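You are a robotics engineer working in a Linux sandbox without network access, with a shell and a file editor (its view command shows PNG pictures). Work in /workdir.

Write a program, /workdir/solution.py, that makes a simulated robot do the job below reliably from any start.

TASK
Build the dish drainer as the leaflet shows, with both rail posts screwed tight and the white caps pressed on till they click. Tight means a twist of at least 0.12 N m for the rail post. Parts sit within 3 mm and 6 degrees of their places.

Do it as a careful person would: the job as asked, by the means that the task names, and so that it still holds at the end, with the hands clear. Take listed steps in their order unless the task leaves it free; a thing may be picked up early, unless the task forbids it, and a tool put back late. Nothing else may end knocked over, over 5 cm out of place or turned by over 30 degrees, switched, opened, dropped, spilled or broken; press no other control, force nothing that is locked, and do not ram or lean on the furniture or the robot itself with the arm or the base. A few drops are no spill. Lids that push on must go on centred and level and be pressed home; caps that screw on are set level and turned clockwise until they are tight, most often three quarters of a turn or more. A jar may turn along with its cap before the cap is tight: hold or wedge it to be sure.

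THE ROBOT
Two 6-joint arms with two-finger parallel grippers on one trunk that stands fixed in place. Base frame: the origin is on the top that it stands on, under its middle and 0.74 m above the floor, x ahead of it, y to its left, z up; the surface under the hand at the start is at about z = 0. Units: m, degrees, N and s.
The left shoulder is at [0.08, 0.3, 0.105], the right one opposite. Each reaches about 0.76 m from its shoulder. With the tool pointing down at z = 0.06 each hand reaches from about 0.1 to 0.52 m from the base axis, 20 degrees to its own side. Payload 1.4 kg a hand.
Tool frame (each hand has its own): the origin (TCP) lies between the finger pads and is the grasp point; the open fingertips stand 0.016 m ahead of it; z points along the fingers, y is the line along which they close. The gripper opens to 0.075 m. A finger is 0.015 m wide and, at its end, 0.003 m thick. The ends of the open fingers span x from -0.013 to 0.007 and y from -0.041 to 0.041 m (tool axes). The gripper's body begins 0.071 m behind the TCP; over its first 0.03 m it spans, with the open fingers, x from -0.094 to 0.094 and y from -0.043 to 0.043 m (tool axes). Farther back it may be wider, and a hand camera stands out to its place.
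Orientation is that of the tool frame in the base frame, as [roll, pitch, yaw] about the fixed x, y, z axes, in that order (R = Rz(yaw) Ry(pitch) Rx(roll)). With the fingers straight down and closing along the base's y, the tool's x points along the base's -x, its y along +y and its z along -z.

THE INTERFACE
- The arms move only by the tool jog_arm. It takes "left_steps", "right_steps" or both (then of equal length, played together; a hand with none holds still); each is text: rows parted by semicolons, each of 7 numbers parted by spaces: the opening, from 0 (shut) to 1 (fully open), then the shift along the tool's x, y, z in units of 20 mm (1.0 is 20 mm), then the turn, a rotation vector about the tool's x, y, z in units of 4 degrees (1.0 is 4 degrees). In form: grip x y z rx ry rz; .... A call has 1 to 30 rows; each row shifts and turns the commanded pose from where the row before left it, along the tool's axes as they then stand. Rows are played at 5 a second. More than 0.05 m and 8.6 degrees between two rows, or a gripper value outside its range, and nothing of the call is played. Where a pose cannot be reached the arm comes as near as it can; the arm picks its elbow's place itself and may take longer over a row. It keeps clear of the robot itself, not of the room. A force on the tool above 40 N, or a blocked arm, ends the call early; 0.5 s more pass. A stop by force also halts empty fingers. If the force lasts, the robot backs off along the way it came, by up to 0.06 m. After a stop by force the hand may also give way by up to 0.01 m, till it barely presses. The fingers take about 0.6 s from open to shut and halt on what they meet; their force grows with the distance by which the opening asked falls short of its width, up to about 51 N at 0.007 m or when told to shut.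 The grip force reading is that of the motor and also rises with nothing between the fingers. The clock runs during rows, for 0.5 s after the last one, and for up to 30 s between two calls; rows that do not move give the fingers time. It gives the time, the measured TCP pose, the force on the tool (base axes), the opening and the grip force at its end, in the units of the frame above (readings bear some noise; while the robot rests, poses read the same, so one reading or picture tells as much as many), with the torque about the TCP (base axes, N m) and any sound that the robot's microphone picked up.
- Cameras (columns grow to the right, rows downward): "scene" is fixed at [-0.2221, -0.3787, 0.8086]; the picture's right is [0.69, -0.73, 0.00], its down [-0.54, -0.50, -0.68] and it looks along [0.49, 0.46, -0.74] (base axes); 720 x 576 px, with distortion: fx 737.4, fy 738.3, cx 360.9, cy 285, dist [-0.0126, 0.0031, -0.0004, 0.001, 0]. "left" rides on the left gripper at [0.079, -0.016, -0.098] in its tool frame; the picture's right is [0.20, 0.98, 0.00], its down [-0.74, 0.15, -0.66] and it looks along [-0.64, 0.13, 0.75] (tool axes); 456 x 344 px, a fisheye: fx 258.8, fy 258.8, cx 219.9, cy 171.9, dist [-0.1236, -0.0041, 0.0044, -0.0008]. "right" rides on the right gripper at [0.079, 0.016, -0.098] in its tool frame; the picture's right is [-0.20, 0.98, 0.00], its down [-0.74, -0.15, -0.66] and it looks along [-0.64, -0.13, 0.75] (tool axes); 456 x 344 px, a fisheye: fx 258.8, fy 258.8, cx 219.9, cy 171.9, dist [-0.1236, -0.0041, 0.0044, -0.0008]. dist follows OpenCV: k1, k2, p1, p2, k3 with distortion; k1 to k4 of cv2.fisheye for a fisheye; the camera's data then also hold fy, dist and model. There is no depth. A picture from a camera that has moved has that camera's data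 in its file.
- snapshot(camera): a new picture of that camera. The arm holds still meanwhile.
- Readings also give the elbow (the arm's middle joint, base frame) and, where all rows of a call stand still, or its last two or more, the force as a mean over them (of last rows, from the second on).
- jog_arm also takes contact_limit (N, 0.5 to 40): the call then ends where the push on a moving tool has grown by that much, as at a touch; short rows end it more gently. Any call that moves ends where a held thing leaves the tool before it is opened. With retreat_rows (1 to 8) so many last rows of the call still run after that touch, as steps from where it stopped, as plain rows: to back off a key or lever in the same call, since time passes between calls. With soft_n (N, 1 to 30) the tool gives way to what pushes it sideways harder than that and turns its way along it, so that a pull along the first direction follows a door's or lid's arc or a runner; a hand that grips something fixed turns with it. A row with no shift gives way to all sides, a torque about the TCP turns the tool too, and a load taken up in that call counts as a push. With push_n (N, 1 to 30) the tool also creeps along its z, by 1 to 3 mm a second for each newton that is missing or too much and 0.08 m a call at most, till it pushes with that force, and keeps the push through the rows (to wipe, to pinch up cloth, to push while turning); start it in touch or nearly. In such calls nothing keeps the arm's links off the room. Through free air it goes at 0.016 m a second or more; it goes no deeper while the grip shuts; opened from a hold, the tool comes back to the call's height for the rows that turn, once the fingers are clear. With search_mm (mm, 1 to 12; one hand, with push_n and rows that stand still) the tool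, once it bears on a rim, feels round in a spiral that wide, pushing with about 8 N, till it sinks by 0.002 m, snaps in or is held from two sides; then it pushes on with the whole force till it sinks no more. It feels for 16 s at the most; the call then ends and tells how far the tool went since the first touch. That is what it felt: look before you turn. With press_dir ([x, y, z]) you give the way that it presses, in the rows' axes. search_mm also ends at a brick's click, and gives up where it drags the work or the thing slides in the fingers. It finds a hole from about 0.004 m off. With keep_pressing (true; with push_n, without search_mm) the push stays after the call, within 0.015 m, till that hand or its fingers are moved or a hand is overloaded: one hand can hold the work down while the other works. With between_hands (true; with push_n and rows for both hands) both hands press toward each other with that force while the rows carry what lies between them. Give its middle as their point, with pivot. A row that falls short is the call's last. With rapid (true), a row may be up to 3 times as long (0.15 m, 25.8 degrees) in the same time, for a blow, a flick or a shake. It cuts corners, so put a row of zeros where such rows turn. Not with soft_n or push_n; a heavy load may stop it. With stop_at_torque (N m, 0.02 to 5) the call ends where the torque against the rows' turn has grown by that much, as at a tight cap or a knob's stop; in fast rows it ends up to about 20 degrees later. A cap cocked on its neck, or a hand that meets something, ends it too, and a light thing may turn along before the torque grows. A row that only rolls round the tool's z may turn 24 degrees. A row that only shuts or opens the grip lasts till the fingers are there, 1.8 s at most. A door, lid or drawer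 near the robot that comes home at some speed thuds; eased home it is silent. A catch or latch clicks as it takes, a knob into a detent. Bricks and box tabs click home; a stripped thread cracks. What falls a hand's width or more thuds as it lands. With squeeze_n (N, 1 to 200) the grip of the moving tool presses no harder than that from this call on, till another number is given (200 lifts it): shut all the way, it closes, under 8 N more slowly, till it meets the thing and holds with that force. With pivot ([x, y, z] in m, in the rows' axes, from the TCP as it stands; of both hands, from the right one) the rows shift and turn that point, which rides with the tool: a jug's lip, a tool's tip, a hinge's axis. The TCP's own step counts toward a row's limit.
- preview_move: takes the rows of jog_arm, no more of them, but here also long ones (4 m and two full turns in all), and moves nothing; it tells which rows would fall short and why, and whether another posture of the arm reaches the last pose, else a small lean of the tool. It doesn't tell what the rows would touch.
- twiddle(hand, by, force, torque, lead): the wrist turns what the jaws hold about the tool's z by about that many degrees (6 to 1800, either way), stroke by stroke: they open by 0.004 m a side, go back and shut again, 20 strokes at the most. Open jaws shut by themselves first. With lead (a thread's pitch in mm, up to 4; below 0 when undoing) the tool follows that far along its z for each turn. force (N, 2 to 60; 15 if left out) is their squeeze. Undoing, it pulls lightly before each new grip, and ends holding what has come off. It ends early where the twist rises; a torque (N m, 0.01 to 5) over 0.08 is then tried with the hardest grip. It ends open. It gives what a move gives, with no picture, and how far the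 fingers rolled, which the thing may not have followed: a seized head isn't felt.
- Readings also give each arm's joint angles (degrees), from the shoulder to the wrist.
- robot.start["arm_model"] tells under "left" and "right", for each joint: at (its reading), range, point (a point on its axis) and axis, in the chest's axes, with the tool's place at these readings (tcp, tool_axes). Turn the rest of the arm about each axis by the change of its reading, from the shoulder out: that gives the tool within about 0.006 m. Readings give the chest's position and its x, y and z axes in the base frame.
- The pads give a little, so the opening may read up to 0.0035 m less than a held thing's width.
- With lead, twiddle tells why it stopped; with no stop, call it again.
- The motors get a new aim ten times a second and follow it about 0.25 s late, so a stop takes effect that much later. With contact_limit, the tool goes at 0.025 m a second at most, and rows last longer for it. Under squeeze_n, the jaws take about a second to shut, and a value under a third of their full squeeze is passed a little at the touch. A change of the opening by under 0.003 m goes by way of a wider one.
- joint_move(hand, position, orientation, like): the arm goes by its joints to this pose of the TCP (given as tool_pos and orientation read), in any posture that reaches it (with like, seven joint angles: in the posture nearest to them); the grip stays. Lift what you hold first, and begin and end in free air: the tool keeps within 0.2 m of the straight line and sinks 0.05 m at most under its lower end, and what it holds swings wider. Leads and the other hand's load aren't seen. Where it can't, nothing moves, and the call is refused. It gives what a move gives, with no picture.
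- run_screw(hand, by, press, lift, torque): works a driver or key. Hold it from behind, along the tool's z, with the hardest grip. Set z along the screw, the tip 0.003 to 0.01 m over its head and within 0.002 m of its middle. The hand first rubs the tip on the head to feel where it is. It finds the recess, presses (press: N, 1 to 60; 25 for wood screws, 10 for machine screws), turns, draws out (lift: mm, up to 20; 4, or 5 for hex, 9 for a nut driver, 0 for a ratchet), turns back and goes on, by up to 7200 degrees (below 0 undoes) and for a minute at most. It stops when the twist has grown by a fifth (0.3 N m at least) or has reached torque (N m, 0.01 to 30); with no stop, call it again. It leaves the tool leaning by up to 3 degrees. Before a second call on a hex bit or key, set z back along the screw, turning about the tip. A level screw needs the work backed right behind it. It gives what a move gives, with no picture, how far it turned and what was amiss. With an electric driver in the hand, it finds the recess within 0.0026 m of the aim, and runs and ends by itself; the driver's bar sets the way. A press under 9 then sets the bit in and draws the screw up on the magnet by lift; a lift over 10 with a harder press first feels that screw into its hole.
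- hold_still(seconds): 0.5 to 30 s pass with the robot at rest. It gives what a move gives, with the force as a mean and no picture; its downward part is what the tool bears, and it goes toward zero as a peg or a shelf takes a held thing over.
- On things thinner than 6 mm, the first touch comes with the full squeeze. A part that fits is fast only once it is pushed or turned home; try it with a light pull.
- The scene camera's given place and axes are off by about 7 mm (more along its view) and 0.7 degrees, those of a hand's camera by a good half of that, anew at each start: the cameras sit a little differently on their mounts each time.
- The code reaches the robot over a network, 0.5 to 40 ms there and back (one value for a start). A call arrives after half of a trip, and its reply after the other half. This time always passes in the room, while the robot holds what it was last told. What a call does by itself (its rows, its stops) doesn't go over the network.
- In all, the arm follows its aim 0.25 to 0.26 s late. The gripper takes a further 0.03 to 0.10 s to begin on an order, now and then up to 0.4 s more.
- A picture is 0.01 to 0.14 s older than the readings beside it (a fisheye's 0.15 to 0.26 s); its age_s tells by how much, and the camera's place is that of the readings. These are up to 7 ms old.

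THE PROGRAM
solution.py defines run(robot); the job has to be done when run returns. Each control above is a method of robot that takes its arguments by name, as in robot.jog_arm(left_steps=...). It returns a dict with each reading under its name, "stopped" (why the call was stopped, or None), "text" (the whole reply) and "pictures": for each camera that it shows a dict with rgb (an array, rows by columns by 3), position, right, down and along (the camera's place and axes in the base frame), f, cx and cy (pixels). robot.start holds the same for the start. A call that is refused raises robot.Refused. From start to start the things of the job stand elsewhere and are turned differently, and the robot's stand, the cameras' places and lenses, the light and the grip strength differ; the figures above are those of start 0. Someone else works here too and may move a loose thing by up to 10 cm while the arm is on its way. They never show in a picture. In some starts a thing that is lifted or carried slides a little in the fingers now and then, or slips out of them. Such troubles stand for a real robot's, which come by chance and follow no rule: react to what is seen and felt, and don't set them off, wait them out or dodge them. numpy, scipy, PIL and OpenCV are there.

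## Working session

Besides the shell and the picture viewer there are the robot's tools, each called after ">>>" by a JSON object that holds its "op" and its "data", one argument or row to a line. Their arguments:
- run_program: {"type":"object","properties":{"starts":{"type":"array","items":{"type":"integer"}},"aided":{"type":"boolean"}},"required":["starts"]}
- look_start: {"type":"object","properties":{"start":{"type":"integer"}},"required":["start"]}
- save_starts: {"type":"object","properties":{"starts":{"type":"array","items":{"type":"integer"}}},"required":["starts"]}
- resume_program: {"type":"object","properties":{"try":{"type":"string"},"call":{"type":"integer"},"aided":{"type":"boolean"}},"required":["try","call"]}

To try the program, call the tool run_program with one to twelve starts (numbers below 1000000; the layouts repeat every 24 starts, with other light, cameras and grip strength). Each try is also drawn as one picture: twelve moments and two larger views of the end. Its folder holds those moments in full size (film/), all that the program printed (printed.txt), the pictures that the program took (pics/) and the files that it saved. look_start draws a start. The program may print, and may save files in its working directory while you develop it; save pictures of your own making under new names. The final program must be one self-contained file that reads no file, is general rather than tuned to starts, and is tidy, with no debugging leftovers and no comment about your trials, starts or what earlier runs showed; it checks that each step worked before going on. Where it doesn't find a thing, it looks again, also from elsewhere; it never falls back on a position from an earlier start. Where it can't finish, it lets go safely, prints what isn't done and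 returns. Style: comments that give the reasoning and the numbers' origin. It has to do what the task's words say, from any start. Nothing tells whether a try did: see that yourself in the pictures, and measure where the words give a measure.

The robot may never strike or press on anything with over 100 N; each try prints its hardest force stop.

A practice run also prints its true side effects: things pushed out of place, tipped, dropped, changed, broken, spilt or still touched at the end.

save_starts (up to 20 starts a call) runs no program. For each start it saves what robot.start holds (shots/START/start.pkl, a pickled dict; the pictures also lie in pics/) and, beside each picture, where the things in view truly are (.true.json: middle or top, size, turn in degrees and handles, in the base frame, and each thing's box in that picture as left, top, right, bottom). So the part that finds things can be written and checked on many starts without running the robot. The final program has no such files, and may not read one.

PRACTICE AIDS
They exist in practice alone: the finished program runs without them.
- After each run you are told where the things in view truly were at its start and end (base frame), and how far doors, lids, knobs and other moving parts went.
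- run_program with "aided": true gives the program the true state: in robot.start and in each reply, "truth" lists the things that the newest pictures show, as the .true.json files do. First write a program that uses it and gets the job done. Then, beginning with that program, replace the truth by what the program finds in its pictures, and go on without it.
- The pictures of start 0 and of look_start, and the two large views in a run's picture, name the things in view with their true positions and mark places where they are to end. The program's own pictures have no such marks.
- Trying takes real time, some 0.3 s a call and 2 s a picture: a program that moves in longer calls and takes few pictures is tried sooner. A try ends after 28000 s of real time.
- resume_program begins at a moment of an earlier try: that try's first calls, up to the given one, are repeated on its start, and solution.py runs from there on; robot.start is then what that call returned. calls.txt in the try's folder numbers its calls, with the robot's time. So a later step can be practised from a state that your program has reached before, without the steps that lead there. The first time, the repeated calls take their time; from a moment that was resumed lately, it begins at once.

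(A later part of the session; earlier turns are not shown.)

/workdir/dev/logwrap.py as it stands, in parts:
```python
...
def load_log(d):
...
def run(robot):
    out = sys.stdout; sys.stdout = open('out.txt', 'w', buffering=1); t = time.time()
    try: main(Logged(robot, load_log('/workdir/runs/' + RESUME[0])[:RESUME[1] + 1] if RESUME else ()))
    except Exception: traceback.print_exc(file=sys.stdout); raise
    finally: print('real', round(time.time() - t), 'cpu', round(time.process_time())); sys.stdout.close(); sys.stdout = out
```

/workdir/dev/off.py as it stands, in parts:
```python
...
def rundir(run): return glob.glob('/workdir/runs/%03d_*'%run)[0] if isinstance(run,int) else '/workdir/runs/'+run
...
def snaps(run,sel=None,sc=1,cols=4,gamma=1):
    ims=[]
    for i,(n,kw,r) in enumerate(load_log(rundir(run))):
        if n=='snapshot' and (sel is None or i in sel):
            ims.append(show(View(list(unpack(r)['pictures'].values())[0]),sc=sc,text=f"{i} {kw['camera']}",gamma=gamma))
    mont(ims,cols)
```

>>> {"op": "run_program", "data": {
  "starts": [0,1,9,8,2,19],
  "aided": true
}}

```text
start 0: the program crashed; ended at 315 s after 160 calls; force stops 0; side effects: none; picture: runs/018_start0/film.png
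truly, at the start (base frame, m): drainer base middle [0.385, 0.076, 0.014], turned -91.0 degrees; plate peg middle [0.253, 0.38, 0.054], turned -83.0 degrees; plate peg middle [0.298, 0.385, 0.054], turned -83.0 degrees; plate peg middle [0.343, 0.391, 0.054], turned -83.0 degrees; plate peg middle [0.387, 0.397, 0.054], turned -83.0 degrees; plate peg middle [0.432, 0.403, 0.054], turned -83.0 degrees; plate peg middle [0.26, 0.326, 0.054], turned -83.0 degrees; plate peg middle [0.305, 0.332, 0.054], turned -83.0 degrees; plate peg middle [0.349, 0.338, 0.054], turned -83.0 degrees; plate peg middle [0.394, 0.343, 0.054], turned -83.0 degrees; plate peg middle [0.439, 0.349, 0.054], turned -83.0 degrees; glass peg middle [0.34, -0.137, 0.074], turned -110.0 degrees; glass peg middle [0.387, -0.154, 0.074], turned -110.0 degrees; glass peg middle [0.434, -0.171, 0.074], turned -110.0 degrees; cloth rail middle [0.245, 0.108, 0.008], turned -92.0 degrees; cutlery cup middle [0.045, -0.093, 0.05], turned 99.0 degrees
truly, at the end (base frame, m): drainer base middle [0.383, 0.069, 0.014], turned -92.0 degrees; plate peg middle [0.253, 0.38, 0.054], turned -83.0 degrees; plate peg middle [0.298, 0.385, 0.054], turned -83.0 degrees; plate peg middle [0.343, 0.391, 0.054], turned -83.0 degrees; plate peg middle [0.387, 0.397, 0.054], turned -83.0 degrees; plate peg middle [0.432, 0.403, 0.054], turned -83.0 degrees; plate peg middle [0.26, 0.326, 0.054], turned -83.0 degrees; plate peg middle [0.305, 0.332, 0.054], turned -83.0 degrees; plate peg middle [0.349, 0.338, 0.054], turned -83.0 degrees; plate peg middle [0.394, 0.343, 0.054], turned -83.0 degrees; plate peg middle [0.439, 0.349, 0.054], turned -83.0 degrees; glass peg middle [0.339, -0.137, 0.074], turned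 -110.0 degrees; glass peg middle [0.386, -0.154, 0.074], turned -110.0 degrees; glass peg middle [0.433, -0.171, 0.074], turned -110.0 degrees; cloth rail middle [0.245, 0.108, 0.008], turned -92.0 degrees; cutlery cup middle [0.045, -0.093, 0.05], turned 99.0 degrees
solution.py:1197: RuntimeWarning: Mean of empty slice.
  trace('  base', hits.sum(), hits.mean(), (place[:3, 3] - base.pose[:3, 3]) * 1000)
  ret = ret.dtype.type(ret / rcount)
Traceback (most recent call last):
  File "solution.py", line 1731, in run
    try: main(Logged(robot, load_log('/workdir/runs/' + RESUME[0])[:RESUME[1] + 1] if RESUME else ()))
         ~~~~^^^^^^^^^^^^^^^^^^^^^^^^^^^^^^^^^^^^^^^^^^^^^^^^^^^^^^^^^^^^^^^^^^^^^^^^^^^^^^^^^^^^^^^^^
  File "solution.py", line 1744, in main
    j=G['j']=Job(robot);j.build()
                        ~~~~~~~^^
  File "solution.py", line 1677, in build
    self.fill(goal)
    ~~~~~~~~~^^^^^^
  File "solution.py", line 1667, in fill
    fitter.confirm(arm, part)
    ~~~~~~~~~~~~~~^^^^^^^^^^^
  File "solution.py", line 1610, in confirm
    arm.line(shift(z=clear_above(part, arm.pose)) @ arm.pose, still=2)
    ~~~~~~~~^^^^^^^^^^^^^^^^^^^^^^^^^^^^^^^^^^^^^^^^^^^^^^^^^^^^^^^^^^
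  File "solution.py", line 450, in line
    return self.move(self.joints_for(np.array([start @ nudge(way * (k + 1) / count) for k in range(count)])), **options)
           ~~~~~~~~~^^^^^^^^^^^^^^^^^^^^^^^^^^^^^^^^^^^^^^^^^^^^^^^^^^^^^^^^^^^^^^^^^^^^^^^^^^^^^^^^^^^^^^^^^^^^^^^^^^^^
  File "solution.py", line 433, in move
    raise Setback(f"the {self.side} hand cannot reach there")
<run_path>.Setback: the right hand cannot reach there

start 1: the program crashed; ended at 332 s after 131 calls; force stops 0; side effects: none; picture: runs/018_start1/film.png
truly, at the start (base frame, m): drainer base middle [0.372, 0.199, 0.014], turned -85.0 degrees; plate peg middle [0.248, 0.473, 0.054], turned -89.0 degrees; plate peg middle [0.293, 0.474, 0.054], turned -89.0 degrees; plate peg middle [0.338, 0.475, 0.054], turned -89.0 degrees; plate peg middle [0.383, 0.476, 0.054], turned -89.0 degrees; plate peg middle [0.428, 0.477, 0.054], turned -89.0 degrees; plate peg middle [0.249, 0.419, 0.054], turned -89.0 degrees; plate peg middle [0.294, 0.42, 0.054], turned -89.0 degrees; plate peg middle [0.339, 0.421, 0.054], turned -89.0 degrees; plate peg middle [0.384, 0.422, 0.054], turned -89.0 degrees; plate peg middle [0.429, 0.423, 0.054], turned -89.0 degrees; glass peg middle [0.325, -0.023, 0.074], turned -88.0 degrees; glass peg middle [0.375, -0.021, 0.074], turned -88.0 degrees; glass peg middle [0.424, -0.019, 0.074], turned -88.0 degrees; cloth rail middle [0.202, 0.26, 0.008], turned -77.0 degrees; cutlery cup middle [0.206, -0.058, 0.05], turned -136.0 degrees
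truly, at the end (base frame, m): drainer base middle [0.37, 0.199, 0.014], turned -85.0 degrees; plate peg middle [0.248, 0.473, 0.054], turned -89.0 degrees; plate peg middle [0.293, 0.474, 0.054], turned -89.0 degrees; plate peg middle [0.338, 0.475, 0.054], turned -89.0 degrees; plate peg middle [0.383, 0.476, 0.054], turned -89.0 degrees; plate peg middle [0.428, 0.477, 0.054], turned -89.0 degrees; plate peg middle [0.249, 0.419, 0.054], turned -89.0 degrees; plate peg middle [0.294, 0.42, 0.054], turned -89.0 degrees; plate peg middle [0.339, 0.421, 0.054], turned -89.0 degrees; plate peg middle [0.384, 0.422, 0.054], turned -89.0 degrees; plate peg middle [0.429, 0.423, 0.054], turned -89.0 degrees; glass peg middle [0.324, -0.023, 0.074], turned -88.0 degrees; glass peg middle [0.374, -0.021, 0.074], turned -88.0 degrees; glass peg middle [0.424, -0.019, 0.074], turned -88.0 degrees; cloth rail middle [0.202, 0.26, 0.008], turned -77.0 degrees; cutlery cup middle [0.206, -0.058, 0.05], turned -136.0 degrees
Traceback (most recent call last):
  File "solution.py", line 1731, in run
    try: main(Logged(robot, load_log('/workdir/runs/' + RESUME[0])[:RESUME[1] + 1] if RESUME else ()))
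         ~~~~^^^^^^^^^^^^^^^^^^^^^^^^^^^^^^^^^^^^^^^^^^^^^^^^^^^^^^^^^^^^^^^^^^^^^^^^^^^^^^^^^^^^^^^^^
  File "solution.py", line 1744, in main
    j=G['j']=Job(robot);j.build()
                        ~~~~~~~^^
  File "solution.py", line 1677, in build
    self.fill(goal)
    ~~~~~~~~~^^^^^^
  File "solution.py", line 1667, in fill
    fitter.confirm(arm, part)
    ~~~~~~~~~~~~~~^^^^^^^^^^^
  File "solution.py", line 1610, in confirm
    arm.line(shift(z=clear_above(part, arm.pose)) @ arm.pose, still=2)
    ~~~~~~~~^^^^^^^^^^^^^^^^^^^^^^^^^^^^^^^^^^^^^^^^^^^^^^^^^^^^^^^^^^
  File "solution.py", line 450, in line
    return self.move(self.joints_for(np.array([start @ nudge(way * (k + 1) / count) for k in range(count)])), **options)
           ~~~~~~~~~^^^^^^^^^^^^^^^^^^^^^^^^^^^^^^^^^^^^^^^^^^^^^^^^^^^^^^^^^^^^^^^^^^^^^^^^^^^^^^^^^^^^^^^^^^^^^^^^^^^^
  File "solution.py", line 433, in move
    raise Setback(f"the {self.side} hand cannot reach there")
<run_path>.Setback: the left hand cannot reach there

start 9: the program crashed; ended at 309 s after 167 calls; force stops 0; side effects: none; picture: runs/018_start9/film.png
truly, at the start (base frame, m): drainer base middle [0.368, 0.114, 0.014], turned -93.0 degrees; plate peg middle [0.235, 0.414, 0.054], turned -99.0 degrees; plate peg middle [0.279, 0.407, 0.054], turned -99.0 degrees; plate peg middle [0.324, 0.4, 0.054], turned -99.0 degrees; plate peg middle [0.368, 0.394, 0.054], turned -99.0 degrees; plate peg middle [0.413, 0.387, 0.054], turned -99.0 degrees; plate peg middle [0.226, 0.36, 0.054], turned -99.0 degrees; plate peg middle [0.271, 0.354, 0.054], turned -99.0 degrees; plate peg middle [0.315, 0.347, 0.054], turned -99.0 degrees; plate peg middle [0.36, 0.34, 0.054], turned -99.0 degrees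; plate peg middle [0.4, 0.338, 0.054], turned -99.0 degrees; glass peg middle [0.336, -0.109, 0.074], turned -92.0 degrees; glass peg middle [0.386, -0.111, 0.074], turned -92.0 degrees; glass peg middle [0.436, -0.113, 0.074], turned -92.0 degrees; cloth rail middle [0.164, 0.099, 0.008], turned -86.0 degrees; cutlery cup middle [0.54, -0.183, 0.05], turned 109.0 degrees
truly, at the end (base frame, m): drainer base middle [0.369, 0.11, 0.014], turned -94.0 degrees; plate peg middle [0.235, 0.414, 0.054], turned -99.0 degrees; plate peg middle [0.279, 0.407, 0.054], turned -99.0 degrees; plate peg middle [0.324, 0.4, 0.054], turned -99.0 degrees; plate peg middle [0.368, 0.394, 0.054], turned -99.0 degrees; plate peg middle [0.413, 0.387, 0.054], turned -99.0 degrees; plate peg middle [0.226, 0.36, 0.054], turned -99.0 degrees; plate peg middle [0.271, 0.354, 0.054], turned -99.0 degrees; plate peg middle [0.315, 0.347, 0.054], turned -99.0 degrees; plate peg middle [0.36, 0.34, 0.054], turned -99.0 degrees; plate peg middle [0.4, 0.338, 0.054], turned -99.0 degrees; glass peg middle [0.335, -0.11, 0.074], turned -92.0 degrees; glass peg middle [0.385, -0.111, 0.074], turned -92.0 degrees; glass peg middle [0.435, -0.113, 0.074], turned -92.0 degrees; cloth rail middle [0.164, 0.099, 0.008], turned -86.0 degrees; cutlery cup middle [0.54, -0.183, 0.05], turned 109.0 degrees
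solution.py:1197: RuntimeWarning: Mean of empty slice.
  trace('  base', hits.sum(), hits.mean(), (place[:3, 3] - base.pose[:3, 3]) * 1000)
  ret = ret.dtype.type(ret / rcount)
Traceback (most recent call last):
  File "solution.py", line 1731, in run
    try: main(Logged(robot, load_log('/workdir/runs/' + RESUME[0])[:RESUME[1] + 1] if RESUME else ()))
         ~~~~^^^^^^^^^^^^^^^^^^^^^^^^^^^^^^^^^^^^^^^^^^^^^^^^^^^^^^^^^^^^^^^^^^^^^^^^^^^^^^^^^^^^^^^^^
  File "solution.py", line 1744, in main
    j=G['j']=Job(robot);j.build()
                        ~~~~~~~^^
  File "solution.py", line 1677, in build
    self.fill(goal)
    ~~~~~~~~~^^^^^^
  File "solution.py", line 1667, in fill
    fitter.confirm(arm, part)
    ~~~~~~~~~~~~~~^^^^^^^^^^^
  File "solution.py", line 1610, in confirm
    arm.line(shift(z=clear_above(part, arm.pose)) @ arm.pose, still=2)
    ~~~~~~~~^^^^^^^^^^^^^^^^^^^^^^^^^^^^^^^^^^^^^^^^^^^^^^^^^^^^^^^^^^
  File "solution.py", line 450, in line
    return self.move(self.joints_for(np.array([start @ nudge(way * (k + 1) / count) for k in range(count)])), **options)
           ~~~~~~~~~^^^^^^^^^^^^^^^^^^^^^^^^^^^^^^^^^^^^^^^^^^^^^^^^^^^^^^^^^^^^^^^^^^^^^^^^^^^^^^^^^^^^^^^^^^^^^^^^^^^^
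  File "solution.py", line 433, in move
    raise Setback(f"the {self.side} hand cannot reach there")
<run_path>.Setback: the right hand cannot reach there

start 8: the program crashed; ended at 148 s after 72 calls; force stops 0; side effects: dd peg5 is still touched; picture: runs/018_start8/film.png
truly, at the start (base frame, m): drainer base middle [0.346, 0.171, 0.014], turned -91.0 degrees; plate peg middle [0.259, 0.492, 0.054], turned -70.0 degrees; plate peg middle [0.301, 0.507, 0.054], turned -70.0 degrees; plate peg middle [0.344, 0.522, 0.054], turned -70.0 degrees; plate peg middle [0.386, 0.537, 0.054], turned -70.0 degrees; plate peg middle [0.428, 0.552, 0.054], turned -70.0 degrees; plate peg middle [0.277, 0.441, 0.054], turned -70.0 degrees; plate peg middle [0.319, 0.456, 0.054], turned -70.0 degrees; plate peg middle [0.362, 0.471, 0.054], turned -70.0 degrees; plate peg middle [0.404, 0.486, 0.054], turned -70.0 degrees; plate peg middle [0.446, 0.502, 0.054], turned -70.0 degrees; glass peg middle [0.355, -0.071, 0.074], turned -96.0 degrees; glass peg middle [0.405, -0.076, 0.074], turned -96.0 degrees; glass peg middle [0.455, -0.081, 0.074], turned -96.0 degrees; cloth rail middle [0.173, 0.373, 0.008], turned -92.0 degrees; cutlery cup middle [0.107, -0.076, 0.05], turned 165.0 degrees
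truly, at the end (base frame, m): drainer base middle [0.346, 0.171, 0.014], turned -91.0 degrees; plate peg middle [0.269, 0.489, 0.054], turned -68.0 degrees; plate peg middle [0.31, 0.506, 0.054], turned -68.0 degrees; plate peg middle [0.352, 0.523, 0.054], turned -68.0 degrees; plate peg middle [0.36, 0.146, 0.058], turned -120.0 degrees; plate peg middle [0.331, 0.456, 0.054], turned -68.0 degrees; glass peg middle [0.355, -0.071, 0.074], turned -96.0 degrees; glass peg middle [0.405, -0.076, 0.074], turned -96.0 degrees; glass peg middle [0.455, -0.081, 0.074], turned -96.0 degrees; cloth rail middle [0.173, 0.373, 0.008], turned -92.0 degrees; cutlery cup middle [0.374, 0.048, 0.06], turned 132.0 degrees; peg cap middle [0.181, 0.094, 0.011], turned -115.0 degrees; peg cap middle [0.103, 0.172, 0.011], turned -108.0 degrees; rail post middle [0.365, -0.122, 0.084], turned -96.0 degrees; rail post middle [0.435, -0.129, 0.084], turned -96.0 degrees; leaflet middle [0.566, 0.187, 0.133], turned -91.0 degrees
Traceback (most recent call last):
  File "solution.py", line 1731, in run
    try: main(Logged(robot, load_log('/workdir/runs/' + RESUME[0])[:RESUME[1] + 1] if RESUME else ()))
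         ~~~~^^^^^^^^^^^^^^^^^^^^^^^^^^^^^^^^^^^^^^^^^^^^^^^^^^^^^^^^^^^^^^^^^^^^^^^^^^^^^^^^^^^^^^^^^
  File "solution.py", line 1744, in main
    j=G['j']=Job(robot);j.build()
                        ~~~~~~~^^
  File "solution.py", line 1677, in build
    self.fill(goal)
    ~~~~~~~~~^^^^^^
  File "solution.py", line 1665, in fill
    fitter.press(arm, site)
    ~~~~~~~~~~~~^^^^^^^^^^^
  File "solution.py", line 1564, in press
    reply = arm.move(path, forces=np.outer(-shares * PRESS[kind], EZ), point=apply(part.local, kind.low * EZ))
  File "solution.py", line 443, in move
    return self.jog(self.rows(aims + aims[-1:] * still, opening), **options)
           ~~~~~~~~^^^^^^^^^^^^^^^^^^^^^^^^^^^^^^^^^^^^^^^^^^^^^^^^^^^^^^^^^
  File "solution.py", line 424, in jog
    raise Setback(f"the {self.side} arm was held up ({reply['stopped'] or 'out of reach'})")
<run_path>.Setback: the left arm was held up (stopped in row 9 (left hand): the arm was blocked; the commanded pose is now the measured one)

start 2: the program crashed; ended at 331 s after 198 calls; force stops 0; side effects: dd tip0 is still touched; picture: runs/018_start2/film.png
truly, at the start (base frame, m): drainer base middle [0.363, 0.114, 0.014], turned -92.0 degrees; plate peg middle [0.248, 0.403, 0.054], turned -99.0 degrees; plate peg middle [0.293, 0.396, 0.054], turned -99.0 degrees; plate peg middle [0.337, 0.389, 0.054], turned -99.0 degrees; plate peg middle [0.382, 0.382, 0.054], turned -99.0 degrees; plate peg middle [0.426, 0.375, 0.054], turned -99.0 degrees; plate peg middle [0.24, 0.35, 0.054], turned -99.0 degrees; plate peg middle [0.284, 0.343, 0.054], turned -99.0 degrees; plate peg middle [0.329, 0.336, 0.054], turned -99.0 degrees; plate peg middle [0.373, 0.328, 0.054], turned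 -99.0 degrees; plate peg middle [0.413, 0.317, 0.054], turned -98.0 degrees; glass peg middle [0.265, -0.13, 0.074], turned -92.0 degrees; glass peg middle [0.315, -0.132, 0.074], turned -92.0 degrees; glass peg middle [0.365, -0.133, 0.074], turned -92.0 degrees; cloth rail middle [0.225, 0.046, 0.008], turned -96.0 degrees; cutlery cup middle [0.16, -0.125, 0.05], turned -3.0 degrees
truly, at the end (base frame, m): drainer base middle [0.363, 0.114, 0.014], turned -92.0 degrees; plate peg middle [0.268, 0.409, 0.054], turned -99.0 degrees; plate peg middle [0.313, 0.402, 0.054], turned -99.0 degrees; plate peg middle [0.357, 0.395, 0.054], turned -99.0 degrees; plate peg middle [0.401, 0.388, 0.054], turned -99.0 degrees; plate peg middle [0.446, 0.38, 0.054], turned -99.0 degrees; plate peg middle [0.377, 0.089, 0.058], turned -171.0 degrees; plate peg middle [0.378, 0.129, 0.058], turned 178.0 degrees; plate peg middle [0.349, 0.342, 0.054], turned -100.0 degrees; plate peg middle [0.393, 0.334, 0.054], turned -100.0 degrees; plate peg middle [0.431, 0.322, 0.054], turned -97.0 degrees; glass peg middle [0.376, 0.049, 0.078], turned -81.0 degrees; glass peg middle [0.301, 0.051, 0.078], turned -81.0 degrees; glass peg middle [0.298, -0.013, 0.078], turned -49.0 degrees; cloth rail middle [0.225, 0.046, 0.008], turned -96.0 degrees; cutlery cup middle [0.388, -0.009, 0.06], turned -23.0 degrees
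Traceback (most recent call last):
  File "solution.py", line 1731, in run
    try: main(Logged(robot, load_log('/workdir/runs/' + RESUME[0])[:RESUME[1] + 1] if RESUME else ()))
         ~~~~^^^^^^^^^^^^^^^^^^^^^^^^^^^^^^^^^^^^^^^^^^^^^^^^^^^^^^^^^^^^^^^^^^^^^^^^^^^^^^^^^^^^^^^^^
  File "solution.py", line 1744, in main
    j=G['j']=Job(robot);j.build()
                        ~~~~~~~^^
  File "solution.py", line 1677, in build
    self.fill(goal)
    ~~~~~~~~~^^^^^^
  File "solution.py", line 1665, in fill
    fitter.press(arm, site)
    ~~~~~~~~~~~~^^^^^^^^^^^
  File "solution.py", line 1564, in press
    reply = arm.move(path, forces=np.outer(-shares * PRESS[kind], EZ), point=apply(part.local, kind.low * EZ))
  File "solution.py", line 443, in move
    return self.jog(self.rows(aims + aims[-1:] * still, opening), **options)
           ~~~~~~~~^^^^^^^^^^^^^^^^^^^^^^^^^^^^^^^^^^^^^^^^^^^^^^^^^^^^^^^^^
  File "solution.py", line 424, in jog
    raise Setback(f"the {self.side} arm was held up ({reply['stopped'] or 'out of reach'})")
<run_path>.Setback: the right arm was held up (out of reach)

start 19: the program crashed; ended at 153 s after 72 calls; force stops 0; side effects: dd peg5 is still touched; picture: runs/018_start19/film.png
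truly, at the start (base frame, m): drainer base middle [0.344, 0.115, 0.014], turned -85.0 degrees; plate peg middle [0.241, 0.374, 0.054], turned -81.0 degrees; plate peg middle [0.286, 0.381, 0.054], turned -81.0 degrees; plate peg middle [0.33, 0.388, 0.054], turned -81.0 degrees; plate peg middle [0.375, 0.395, 0.054], turned -81.0 degrees; plate peg middle [0.419, 0.401, 0.054], turned -81.0 degrees; plate peg middle [0.25, 0.321, 0.054], turned -81.0 degrees; plate peg middle [0.294, 0.327, 0.054], turned -81.0 degrees; plate peg middle [0.339, 0.334, 0.054], turned -81.0 degrees; plate peg middle [0.383, 0.341, 0.054], turned -81.0 degrees; plate peg middle [0.427, 0.348, 0.054], turned -81.0 degrees; glass peg middle [0.428, -0.133, 0.074], turned -127.0 degrees; glass peg middle [0.468, -0.162, 0.074], turned -127.0 degrees; cloth rail middle [0.207, 0.085, 0.008], turned -88.0 degrees; cutlery cup middle [0.193, -0.142, 0.05], turned -136.0 degrees; peg cap middle [0.242, -0.226, 0.011], turned 32.0 degrees
truly, at the end (base frame, m): drainer base middle [0.344, 0.115, 0.014], turned -85.0 degrees; plate peg middle [0.247, 0.367, 0.054], turned -79.0 degrees; plate peg middle [0.291, 0.375, 0.054], turned -79.0 degrees; plate peg middle [0.335, 0.384, 0.054], turned -79.0 degrees; plate peg middle [0.379, 0.393, 0.054], turned -79.0 degrees; plate peg middle [0.423, 0.402, 0.054], turned -79.0 degrees; plate peg middle [0.36, 0.091, 0.058], turned -150.0 degrees; plate peg middle [0.301, 0.322, 0.054], turned -78.0 degrees; plate peg middle [0.345, 0.331, 0.054], turned -79.0 degrees; plate peg middle [0.39, 0.34, 0.054], turned -79.0 degrees; plate peg middle [0.434, 0.349, 0.054], turned -79.0 degrees; glass peg middle [0.428, -0.133, 0.074], turned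 -127.0 degrees; glass peg middle [0.468, -0.162, 0.074], turned -127.0 degrees; glass peg middle [0.508, -0.192, 0.074], turned -127.0 degrees; cloth rail middle [0.207, 0.085, 0.008], turned -88.0 degrees; cutlery cup middle [0.384, -0.005, 0.06], turned -121.0 degrees
Traceback (most recent call last):
  File "solution.py", line 1731, in run
    try: main(Logged(robot, load_log('/workdir/runs/' + RESUME[0])[:RESUME[1] + 1] if RESUME else ()))
         ~~~~^^^^^^^^^^^^^^^^^^^^^^^^^^^^^^^^^^^^^^^^^^^^^^^^^^^^^^^^^^^^^^^^^^^^^^^^^^^^^^^^^^^^^^^^^
  File "solution.py", line 1744, in main
    j=G['j']=Job(robot);j.build()
                        ~~~~~~~^^
  File "solution.py", line 1677, in build
    self.fill(goal)
    ~~~~~~~~~^^^^^^
  File "solution.py", line 1665, in fill
    fitter.press(arm, site)
    ~~~~~~~~~~~~^^^^^^^^^^^
  File "solution.py", line 1564, in press
    reply = arm.move(path, forces=np.outer(-shares * PRESS[kind], EZ), point=apply(part.local, kind.low * EZ))
  File "solution.py", line 443, in move
    return self.jog(self.rows(aims + aims[-1:] * still, opening), **options)
           ~~~~~~~~^^^^^^^^^^^^^^^^^^^^^^^^^^^^^^^^^^^^^^^^^^^^^^^^^^^^^^^^^
  File "solution.py", line 424, in jog
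    raise Setback(f"the {self.side} arm was held up ({reply['stopped'] or 'out of reach'})")
<run_path>.Setback: the left arm was held up (stopped in row 7 (left hand): the arm was blocked; the commanded pose is now the measured one)
```

```bash
cd /workdir && sed -i 's/traceback.print_exc(file=sys.stdout); raise/traceback.print_exc(limit=-4, file=sys.stdout)/; s/out = sys.stdout; sys.stdout = open/out = sys.stdout; sys.stderr = sys.stdout = open/; s/sys.stdout.close(); sys.stdout = out/sys.stdout.close(); sys.stderr = sys.stdout = out/' dev/logwrap.py; sed -n '/cutlery cup [lr]/,/Traceback/p' runs/018_start2/out.txt | cut -c1-130; tail -1 runs/018_start2/out.txt
```

```text
[45] cutlery cup right pitch 18.00 cost 0.93 [ 147.79 -125.64   49.99] to [376.72  -7.61  64.  ] t 91.00
[47]   part 0.79 [ 149.27 -123.91   50.06] [0.11 0.05]
[47]   moved [1.74 1.66 0.07]
[48]   at [-2.17 -1.28  0.46]
[49]   gripped 54.90 58.10
[51]   hover side -1 [3.32 0.02 4.65] [ 4.57 -0.02] [ 2.73  0.44 -2.  ]
[52]   base 175 1.00 [ 1.1  -0.32  0.84]
[52]         1.22 [ 1.11 -0.37] -0.22
[52]   held 0.82 [ 2.03 -0.85 -0.76] [-0.   -0.31 -1.04]
[53]   landed [-1.33 -0.63 -6.9 ] [ 5.35 -0.01] [-4.02  0.52  1.3 ]
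[54]   dragged [  2.51  -0.95 -16.33] [5.16 0.1 ] [-8.42 -0.34  2.9 ]
[55]   upright [  4.98  -0.75 -18.34] [-0.73  0.17] [-0.11  0.49  3.9 ]
[56]   pressed [-5.23 -1.72 -4.33] [-0.12 -0.11] [1.7 2.6 8. ] []
[60]   base 171 1.00 [-1.93  0.28 -0.59]
[60]         1.68 [-1.67  0.39] 0.20
[60]   seated 0.70 [-0.03 -0.1  -4.08] [ 0.24 -0.02]
[60] plate peg left pitch 50.00 cost 2.40 [226.1  350.3   53.62] to [364.09  89.82  57.5 ] t 71.50
[63]   holder 0.73 [ 1.38 -6.18 -0.04]
[63]   part 0.73 [225.3  342.74  53.47] [-0.74 -1.12]
[63]   moved [-1.19 -8.38 -0.32]
[63] plate peg left pitch 18.00 cost 0.93 [225.3  342.74  53.47] to [364.09  89.82  57.5 ] t 127.10
[66]   holder 0.83 [-0.78  4.07 -0.01]
[66]   part 0.79 [226.98 347.97  53.48] [-0.74 -1.12]
[66]   moved [1.64 5.27 0.01]
[67]   at [-2.6  -0.11  0.69]
[68]   gripped 10.90 57.60
[69]   hover side -1 [-0.96 -0.66  9.69] [11.25 -0.25] [-0.77 -0.47  0.9 ]
[70]   base 115 1.00 [-0.37 -1.47  0.96]
[70]         2.99 [-0.14 -1.37] -0.11
[70]   held 0.89 [ 0.54 -0.18  0.28] [0.   0.17 0.24]
[71]   landed [-2.49 -1.28 -1.44] [11.7  0.1] [0.75 0.11 6.9 ]
[72]   dragged [ 5.23  0.5  -7.24] [11.03 -0.06] [-7.  -0.1  4.7]
[73]   upright [  4.38  -1.96 -18.03] [-0.91  0.18] [ 1.4  -0.55  3.4 ]
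[74]   pressed [-6.91  4.69 -3.12] [ 0.76 -0.13] [-0.6 -1.4 19.4] []
[78]   base 107 1.00 [0.82 1.52 1.61]
[78]         3.90 [1.16 0.9 ] 0.38
[78]   seated 0.87 [-0.06  0.04  0.  ] [0.12 0.12]
[78] plate peg left pitch 18.00 cost 1.05 [271.19 341.1   53.57] to [366.25 129.4   57.5 ] t 149.20
[80]   holder 0.76 [10.81  5.13  0.03]
[80]   part 0.79 [277.69 346.6   53.59] [0.04 0.03]
[80]   moved [6.49 5.52 0.02]
[80] plate peg left pitch 18.00 cost 1.05 [277.69 346.6   53.59] to [366.25 129.4   57.5 ] t 152.50
[82]   holder 0.73 [ 0.24 -1.59  0.01]
[82]   part 0.89 [277.93 345.4   53.61] [0.03 0.04]
[82]   moved [ 0.24 -1.19  0.02]
[83]   at [-2.53 -0.12  0.78]
[84]   gripped 10.90 57.70
[85]   hover side -1 [-4.14 -1.46 11.83] [11.94  0.26] [1.41 0.28 1.3 ]
[86]   base 114 1.00 [-0.15 -1.31 -0.42]
[86]         0.96 [-0.54 -1.34] -0.50
[86]   held 0.91 [1.04 1.32 0.59] [ 0.    0.3  -0.94]
[87]   landed [-2.37  1.09 -2.33] [11.65 -0.42] [ 0.39 -1.14  6.  ]
[88]   dragged [ 4.85 -1.05 -5.67] [11.03  0.1 ] [-5.38 -1.23  3.8 ]
[89]   upright [  1.35  -0.09 -19.29] [-0.45 -0.55] [-1.1 -1.6  2.4]
[90]   pressed [-4.55  2.73 -4.44] [ 0.64 -0.11] [ 1.8 -0.1 19.8] []
[94]   base 108 1.00 [0.12 1.4  0.09]
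[94]         1.73 [0.39 0.99] 0.25
[94]   seated 0.82 [-0.08 -0.01 -0.91] [0.17 0.02]
[94] glass peg left pitch 26.00 cost 0.98 [ 252.65 -130.31   73.51] to [363.77  49.02  77.5 ] t 174.30
[96]   holder 0.86 [-1.89  0.62 -0.01]
[96]   part 0.55 [ 251.39 -128.51   73.5 ] [0.06 0.04]
[96]   moved [-1.21  1.82 -0.01]
[97]   at [-4.87 -1.49 -7.07]
[98]   gripped 10.50 58.40
[99]   hover side -1 [-2.57  0.78 11.97] [11.35 -0.11] [-0.91  0.98  2.1 ]
[100]   base 43 1.00 [0.92 0.66 0.08]
[100]         0.42 [1.07 0.42] 0.28
[100]   held 0.92 [0.65 2.86 0.38] [ 0.    0.23 -1.22]
[101]   landed [-1.77  2.05 -0.99] [11.65 -0.31] [-2.68 -1.8   5.6 ]
[102]   dragged [10.75  1.19 -8.8 ] [10.23 -0.39] [-4.83 -0.34  4.1 ]
[103]   upright [ 10.18   2.78 -19.11] [-1.96 -0.67] [2.81 0.75 2.5 ]
[104]   pressed [-13.62   9.16  -5.2 ] [ 0.62 -0.38] [ 1.5  0.5 20.5] []
[108]   base 39 1.00 [-1.96  0.44 -0.21]
[108]         1.90 [-1.35  0.35] -0.17
[108]   seated 0.88 [-0.12 -0.05 -1.18] [ 0.16 -0.  ]
[108] glass peg left pitch 26.00 cost 0.96 [ 300.63 -130.9    73.5 ] to [288.65  51.9   77.5 ] t 196.60
[110]   holder 0.77 [0.29 1.39 0.04]
[110]   part 0.62 [ 300.1  -126.25   73.4 ] [-2.57  2.88]
[110]   moved [-3.09  7.59 -0.52]
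[110] glass peg left pitch 26.00 cost 0.95 [ 300.1  -126.25   73.4 ] to [288.65  51.9   77.5 ] t 199.50
[112]   holder 0.89 [ 2.69 -2.6  -0.01]
[112]   part 0.62 [ 302.31 -128.88   73.37] [-2.29  3.13]
[112]   moved [ 2.77 -2.25 -0.03]
[113]   at [-5.86  0.27 -6.  ]
[114]   gripped 10.90 57.70
[115]   hover side -1 [-2.31  0.32 11.84] [11.22  0.25] [-3.51  0.93  2.2 ]
[116]   base 102 1.00 [0.63 1.45 0.24]
[116]         2.18 [0.86 1.76] 0.38
[116]   held 0.74 [ 2.18 -2.51  0.32] [0.   0.13 1.25]
[117]   landed [-3.    1.19 -3.2 ] [11.54 -0.26] [-1.48  0.39  1.  ]
[118]   dragged [  9.99   3.56 -10.35] [10.38 -0.46] [-5.45 -0.22  3.6 ]
[119]   upright [  8.47   1.18 -19.34] [-1.8  -0.37] [2.29 0.93 4.2 ]
[120]   pressed [-14.74   7.37  -5.9 ] [ 1.28 -0.25] [ 0.9 -1.2 20.7] []
[124]   base 96 1.00 [-1.03  0.21 -0.51]
[124]         1.24 [-0.76  0.27] -0.12
[124]   seated 0.88 [-0.11 -0.07 -0.43] [0.18 0.06]
[124] glass peg left pitch 34.00 cost 1.98 [ 353.71 -133.26   73.52] to [287.51 -11.33  77.5 ] t 219.40
[126]   holder 0.81 [-2.2   1.62 -0.  ]
[126]   part 0.87 [ 352.47 -131.57   73.48] [0.04 0.05]
[126]   moved [-1.05  1.8  -0.04]
[127]   at [-6.01  0.29 -5.57]
[128]   gripped 10.90 57.80
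[129]   hover side 1 [-0.19 -2.09  9.23] [11.98 -0.22] [ 4.67 -3.03  1.2 ]
[130]   base 105 1.00 [-0.33 -0.78  0.99]
[130]         3.47 [-0.3  -0.67] 0.29
[130]   held 0.82 [-5.42 -0.71  0.46] [0.   0.23 0.46]
[131]   landed [-5.52  1.08  0.37] [12.08  0.04] [ 3.37 -2.95  7.  ]
[132]   dragged [ 0.28  0.06 -4.33] [12.3   0.03] [-8.39  2.78 -1.3 ]
[133]   upright [ -3.05  -2.78 -18.15] [1.43 0.21] [ 3.85 -3.42  2.6 ]
[134]   pressed [-11.24   1.28  -6.68] [ 1.4 -0.3] [ 0.9 -0.4 19.3] []
[138]   base 86 1.00 [-1.03 -0.26 -1.24]
[138]         4.04 [-0.21 -0.02] -0.35
[138]   seated 0.93 [-0.07 -0.09 -0.92] [ 0.19 -0.01]
[138] cap left pitch 18.00 cost 3.10 [ 91.34 113.56   8.98] to [363.43  51.19 140.  ] t 240.70
[140]   part 0.91 [ 92.43 112.82   9.03] [0.01 0.02]
[140]   moved [ 1.09 -0.74  0.05]
[142]   part 0.00 [ 97.7  119.36   9.13] [0.01 0.02]
[142]   floor 0.10 [5.27 6.53 0.1 ] [ 0.3  1.5 10.8]
[143]   at [1.48 0.23 0.88]
[144]   gripped 19.60 57.80
[146]   hover side -1 [-0.64  0.46 14.72] [-12.47  -0.35] [-4.75 -0.36 -3.  ]
[147]   base 16 1.00 [ 0.21  0.56 -0.08]
[147]   held 0.29 [12.59  2.09 -0.04] [ 0.   -0.01  0.01]
[148]   landed [-9.54 -0.62 -8.53] [-10.06   0.47] [3.12 0.2  2.2 ]
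[149]   dragged [  5.9   -0.6  -11.66] [-12.44   0.04] [-6.14  0.38 -0.2 ]
[150]   upright [  7.11  -1.82 -13.81] [-1.85  0.48] [-0.63  0.37  7.2 ]
[151]   pressed [ 0.04 -5.71 -7.35] [ 1.26 -0.59] [ 0.5 -0.7 26.2] []
[155]   base 25 1.00 [-1.02 -1.72  0.12]
[155]         0.45 [-0.87 -1.66] -0.24
[155]   seated 0.60 [-0.16 -0.08  3.35] [-0.01 -0.08]
[155] cap left pitch 34.00 cost 3.40 [ 422.82 -172.81    8.99] to [287.32  51.63 140.  ] t 266.00
[157]   part 0.54 [ 419.33 -171.08    8.97] [-0.   -0.01]
[157]   moved [-3.49  1.72 -0.02]
[159]   part 0.09 [ 417.07 -164.88    7.45] [-0.   -0.01]
[159]   floor -1.53 [-2.25  6.21 -1.53] [ 4.6 -6.   3.2]
[160]   at [ 3.71  0.27 -1.04]
[161]   gripped 19.90 57.70
[163]   hover side 1 [-5.66  0.03 11.79] [-12.55   0.01] [-3.8   0.94  2.5 ]
[164]   base 62 1.00 [ 1.04  0.88 -0.24]
[164]         0.46 [1.05 0.92] 0.22
[164]   held 0.12 [ 9.08  2.05 -0.01] [ 0.   -0.   -0.08]
[165]   landed [-6.43  0.51 -0.04] [-11.49  -0.16] [-3.46  0.29  5.4 ]
[166]   dragged [13.28 -0.84 -1.43] [-14.72  -0.07] [-3.16  0.85  6.6 ]
[167]   upright [  7.86   0.39 -20.59] [-3.12 -0.24] [-3.19 -0.14  1.4 ]
[168]   pressed [-15.83   7.6  -33.81] [ 3.6  -2.47] [ 5.8 -6.7  9.1] []
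[172]   base 49 1.00 [-0.4   0.23 -0.56]
[172]         0.66 [-0.4   0.21] -0.10
[172]   seated 0.20 [-0.11 -0.02 10.5 ] [-0.   -0.03]
[172] cap right pitch -6.00 cost 8.09 [ 362.36 -257.05    8.99] to [ 140. -200.    9.] t 124.40
[175]   part 0.54 [ 362.55 -256.43    9.  ] [0. 0.]
[175]   moved [0.2  0.63 0.01]
[177]   part 0.43 [ 362.1  -256.27   10.9 ] [0. 0.]
[177]   floor 1.89 [-0.45  0.16  1.9 ] [1.6 0.2 7.6]
[178]   at [ 0.67  0.73 -0.25]
[179]   gripped 19.60 58.20
[181]   hover side 1 [-2.66  0.06 11.98] [-11.97   0.33] [ 0.98 -0.1   1.7 ]
[182]   base 6 1.00 [0.04 1.05 0.49]
[182]   held 0.65 [-0.63  0.01 -0.24] [0.   0.06 0.17]
[183]   landed [-3.33  0.3   2.65] [-12.43  -0.41] [-2.69  0.74 12.7 ]
[184]   dragged [ 9.62 -2.53  3.38] [-13.66   0.32] [-4.8  -0.12  4.1 ]
[185]   upright [ 8.31 -2.05  0.81] [-2.66  0.21] [-2.63 -2.75 19.1 ]
[187]   hover side 1 [-2.54  0.47 13.67] [-12.08   0.24] [ 0.53 -0.08  2.  ]
[188]   base 6 1.00 [0.03 0.76 0.35]
[188]   held 0.65 [-0.53 -0.01 -0.26] [0.   0.06 0.08]
[189]   landed [-3.84  0.3   2.35] [-12.22  -0.08] [-2.86 -0.55 13.3 ]
[190]   dragged [ 9.59 -1.53  3.25] [-13.63   0.4 ] [-5.18  1.03  4.2 ]
[191]   upright [ 8.23 -1.13  0.77] [-2.67  0.01] [-2.33 -3.04 18.8 ]
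[193]   hover side 1 [-2.27 -0.23 12.94] [-12.24   0.61] [0.46 1.   0.9 ]
[194]   base 6 1.00 [0.03 1.04 0.47]
[194]   held 0.65 [-0.49 -0.02 -0.28] [0.   0.07 0.11]
[195]   landed [-3.58  0.73  2.55] [-12.31  -0.09] [-0.45  0.03  9.7 ]
[196]   dragged [10.27 -2.35  3.66] [-13.64   0.3 ] [-5.22  1.16  2.1 ]
[197]   upright [10.79 -1.73  0.62] [-2.94  0.12] [-1.01 -1.15 14.4 ]
[197] DID NOT GO IN
Traceback (most recent call last):
real 498 cpu 20
```

```bash
cd /workdir && cat >> dev/off.py <<'E'
STD={'stopped','text','clock','chest position','chest axes','pictures','real','truth','arm_model'}
def events(run):
    for i,(n,kw,r) in enumerate(load_log(rundir(run))):
        if isinstance(r,str): print(i,n,'REFUSED',r);continue
        x={k:v for k,v in r.items() if k not in STD and not k.startswith(('left_','right_')) and 'allow' not in k and 'mean' not in k}
        ls=[l for l in r.get('text','').split('\n') if l.split(':')[0] not in r and l.strip() and n!='snapshot' and i]
        if x or ls or r.get('stopped'): print(i,n,x,ls,r.get('stopped'))
def track(run,name,a=0,b=9999):
    last=None
    for i,(n,kw,r) in enumerate(load_log(rundir(run))):
        if a<=i<=b and not isinstance(r,str) and n=='snapshot':
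            t=[(*[round(c*1000,1) for c in t['centre']],t['yaw']) for t in r.get('truth',[]) if t['name']==name]
            if t and t!=last: print(i,*t);last=t
E
python3 - <<'E'
exec(open('/workdir/dev/off.py').read())
for s in(2,8,19): events('018_start%d'%s)
track('018_start2','peg cap',138)
l=load_log(rundir('018_start2'));print([t for t in l[155][2]['truth'] if 'cap' in t['name']][:1])
for s in (8,19): print(load_log(rundir('018_start%d'%s))[-1][2]['text'][:420])
snaps('018_start2',[140,142,147,155,157,159,164,172],cols=4)
E
```

```text
5 snapshot {'taken': ''} [] None
7 snapshot {'taken': ''} [] None
9 snapshot {'taken': ''} [] None
13 snapshot {'taken': ''} [] None
15 snapshot {'taken': ''} [] None
17 snapshot {'taken': ''} [] None
19 snapshot {'taken': ''} [] None
22 snapshot {'taken': ''} [] None
24 snapshot {'taken': ''} [] None
26 snapshot {'taken': ''} [] None
29 snapshot {'taken': ''} [] None
31 snapshot {'taken': ''} [] None
33 snapshot {'taken': ''} [] None
35 snapshot {'taken': ''} [] None
38 snapshot {'taken': ''} [] None
40 snapshot {'taken': ''} [] None
42 snapshot {'taken': ''} [] None
45 snapshot {'taken': ''} [] None
47 snapshot {'taken': ''} [] None
52 snapshot {'taken': ''} [] None
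60 snapshot {'taken': ''} [] None
63 snapshot {'taken': ''} [] None
66 snapshot {'taken': ''} [] None
70 snapshot {'taken': ''} [] None
78 snapshot {'taken': ''} [] None
80 snapshot {'taken': ''} [] None
82 snapshot {'taken': ''} [] None
86 snapshot {'taken': ''} [] None
94 snapshot {'taken': ''} [] None
96 snapshot {'taken': ''} [] None
100 snapshot {'taken': ''} [] None
108 snapshot {'taken': ''} [] None
110 snapshot {'taken': ''} [] None
112 snapshot {'taken': ''} [] None
116 snapshot {'taken': ''} [] None
124 snapshot {'taken': ''} [] None
126 snapshot {'taken': ''} [] None
130 snapshot {'taken': ''} [] None
138 snapshot {'taken': ''} [] None
140 snapshot {'taken': ''} [] None
142 snapshot {'taken': ''} [] None
147 snapshot {'taken': ''} [] None
155 snapshot {'taken': ''} [] None
157 snapshot {'taken': ''} [] None
159 snapshot {'taken': ''} [] None
164 snapshot {'taken': ''} [] None
172 snapshot {'taken': ''} [] None
175 snapshot {'taken': ''} [] None
177 snapshot {'taken': ''} [] None
182 snapshot {'taken': ''} [] None
188 snapshot {'taken': ''} [] None
194 snapshot {'taken': ''} [] None
198 jog_arm {'right hand out of reach, approached as far as the arm can': "row 6 (row 6: the arm would meet the robot's body; short by 0.005 m and 1.0 degrees)"} [] None
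5 snapshot {'taken': ''} [] None
7 snapshot {'taken': ''} [] None
9 snapshot {'taken': ''} [] None
12 snapshot {'taken': ''} [] None
16 snapshot {'taken': ''} [] None
18 snapshot {'taken': ''} [] None
20 snapshot {'taken': ''} [] None
22 snapshot {'taken': ''} [] None
25 snapshot {'taken': ''} [] None
27 snapshot {'taken': ''} [] None
30 snapshot {'taken': ''} [] None
32 snapshot {'taken': ''} [] None
34 snapshot {'taken': ''} [] None
36 snapshot {'taken': ''} [] None
39 snapshot {'taken': ''} [] None
41 snapshot {'taken': ''} [] None
43 snapshot {'taken': ''} [] None
46 snapshot {'taken': ''} [] None
48 snapshot {'taken': ''} [] None
53 snapshot {'taken': ''} [] None
61 snapshot {'taken': ''} [] None
64 snapshot {'taken': ''} [] None
68 snapshot {'taken': ''} [] None
72 jog_arm {'stops so far': 1, 'stopped in row 9 (left hand)': 'the arm was blocked; the commanded pose is now the measured one'} [] stopped in row 9 (left hand): the arm was blocked; the commanded pose is now the measured one
5 snapshot {'taken': ''} [] None
7 snapshot {'taken': ''} [] None
9 snapshot {'taken': ''} [] None
12 snapshot {'taken': ''} [] None
16 snapshot {'taken': ''} [] None
18 snapshot {'taken': ''} [] None
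20 snapshot {'taken': ''} [] None
22 snapshot {'taken': ''} [] None
25 snapshot {'taken': ''} [] None
27 snapshot {'taken': ''} [] None
30 snapshot {'taken': ''} [] None
32 snapshot {'taken': ''} [] None
34 snapshot {'taken': ''} [] None
37 snapshot {'taken': ''} [] None
40 snapshot {'taken': ''} [] None
42 snapshot {'taken': ''} [] None
44 snapshot {'taken': ''} [] None
46 snapshot {'taken': ''} [] None
48 snapshot {'taken': ''} [] None
53 snapshot {'taken': ''} [] None
61 snapshot {'taken': ''} [] None
64 snapshot {'taken': ''} [] None
68 snapshot {'taken': ''} [] None
72 jog_arm {'stops so far': 1, 'stopped in row 7 (left hand)': 'the arm was blocked; the commanded pose is now the measured one'} [] stopped in row 7 (left hand): the arm was blocked; the commanded pose is now the measured one
175 (373.0, -258.0, 11.0, -125.0)
[]
clock: 147.8
left_tool_pos: [0.3527, 0.1472, 0.0746]
left_orientation: [-174.7, 57.9, 165.9]
left_ft_force: [2.4, -1.2, 2.2]
left_wrist_torque: [-0.05, -0.09, 0.04]
left_gripper_width: 0.0108
left_gripper_force: 58.0
left_joint angles: [30.9, -21.2, 0.0, 151.2, -7.7, 98.9, 8.9]
left_elbow: [-0.005, 0.3389, 0.351]
right_tool_pos: [0.2703, -0.3026, 0.3603]
right_orientation: [-179.0, 50.5, -179.8]
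right_ft_force: [-0.4
clock: 152.8
left_tool_pos: [0.3555, 0.0897, 0.0982]
left_orientation: [173.0, 51.9, 137.0]
left_ft_force: [0.6, 0.3, 3.8]
left_wrist_torque: [0.1, 0.02, -0.02]
left_gripper_width: 0.0106
left_gripper_force: 60.0
left_joint angles: [37.0, -12.8, 0.0, 135.7, 4.9, 92.3, -3.7]
left_elbow: [0.0291, 0.3229, 0.3621]
right_tool_pos: [0.2721, -0.3011, 0.3586]
right_orientation: [-179.8, 50.0, -179.9]
right_ft_force: [0.1, 0.
```

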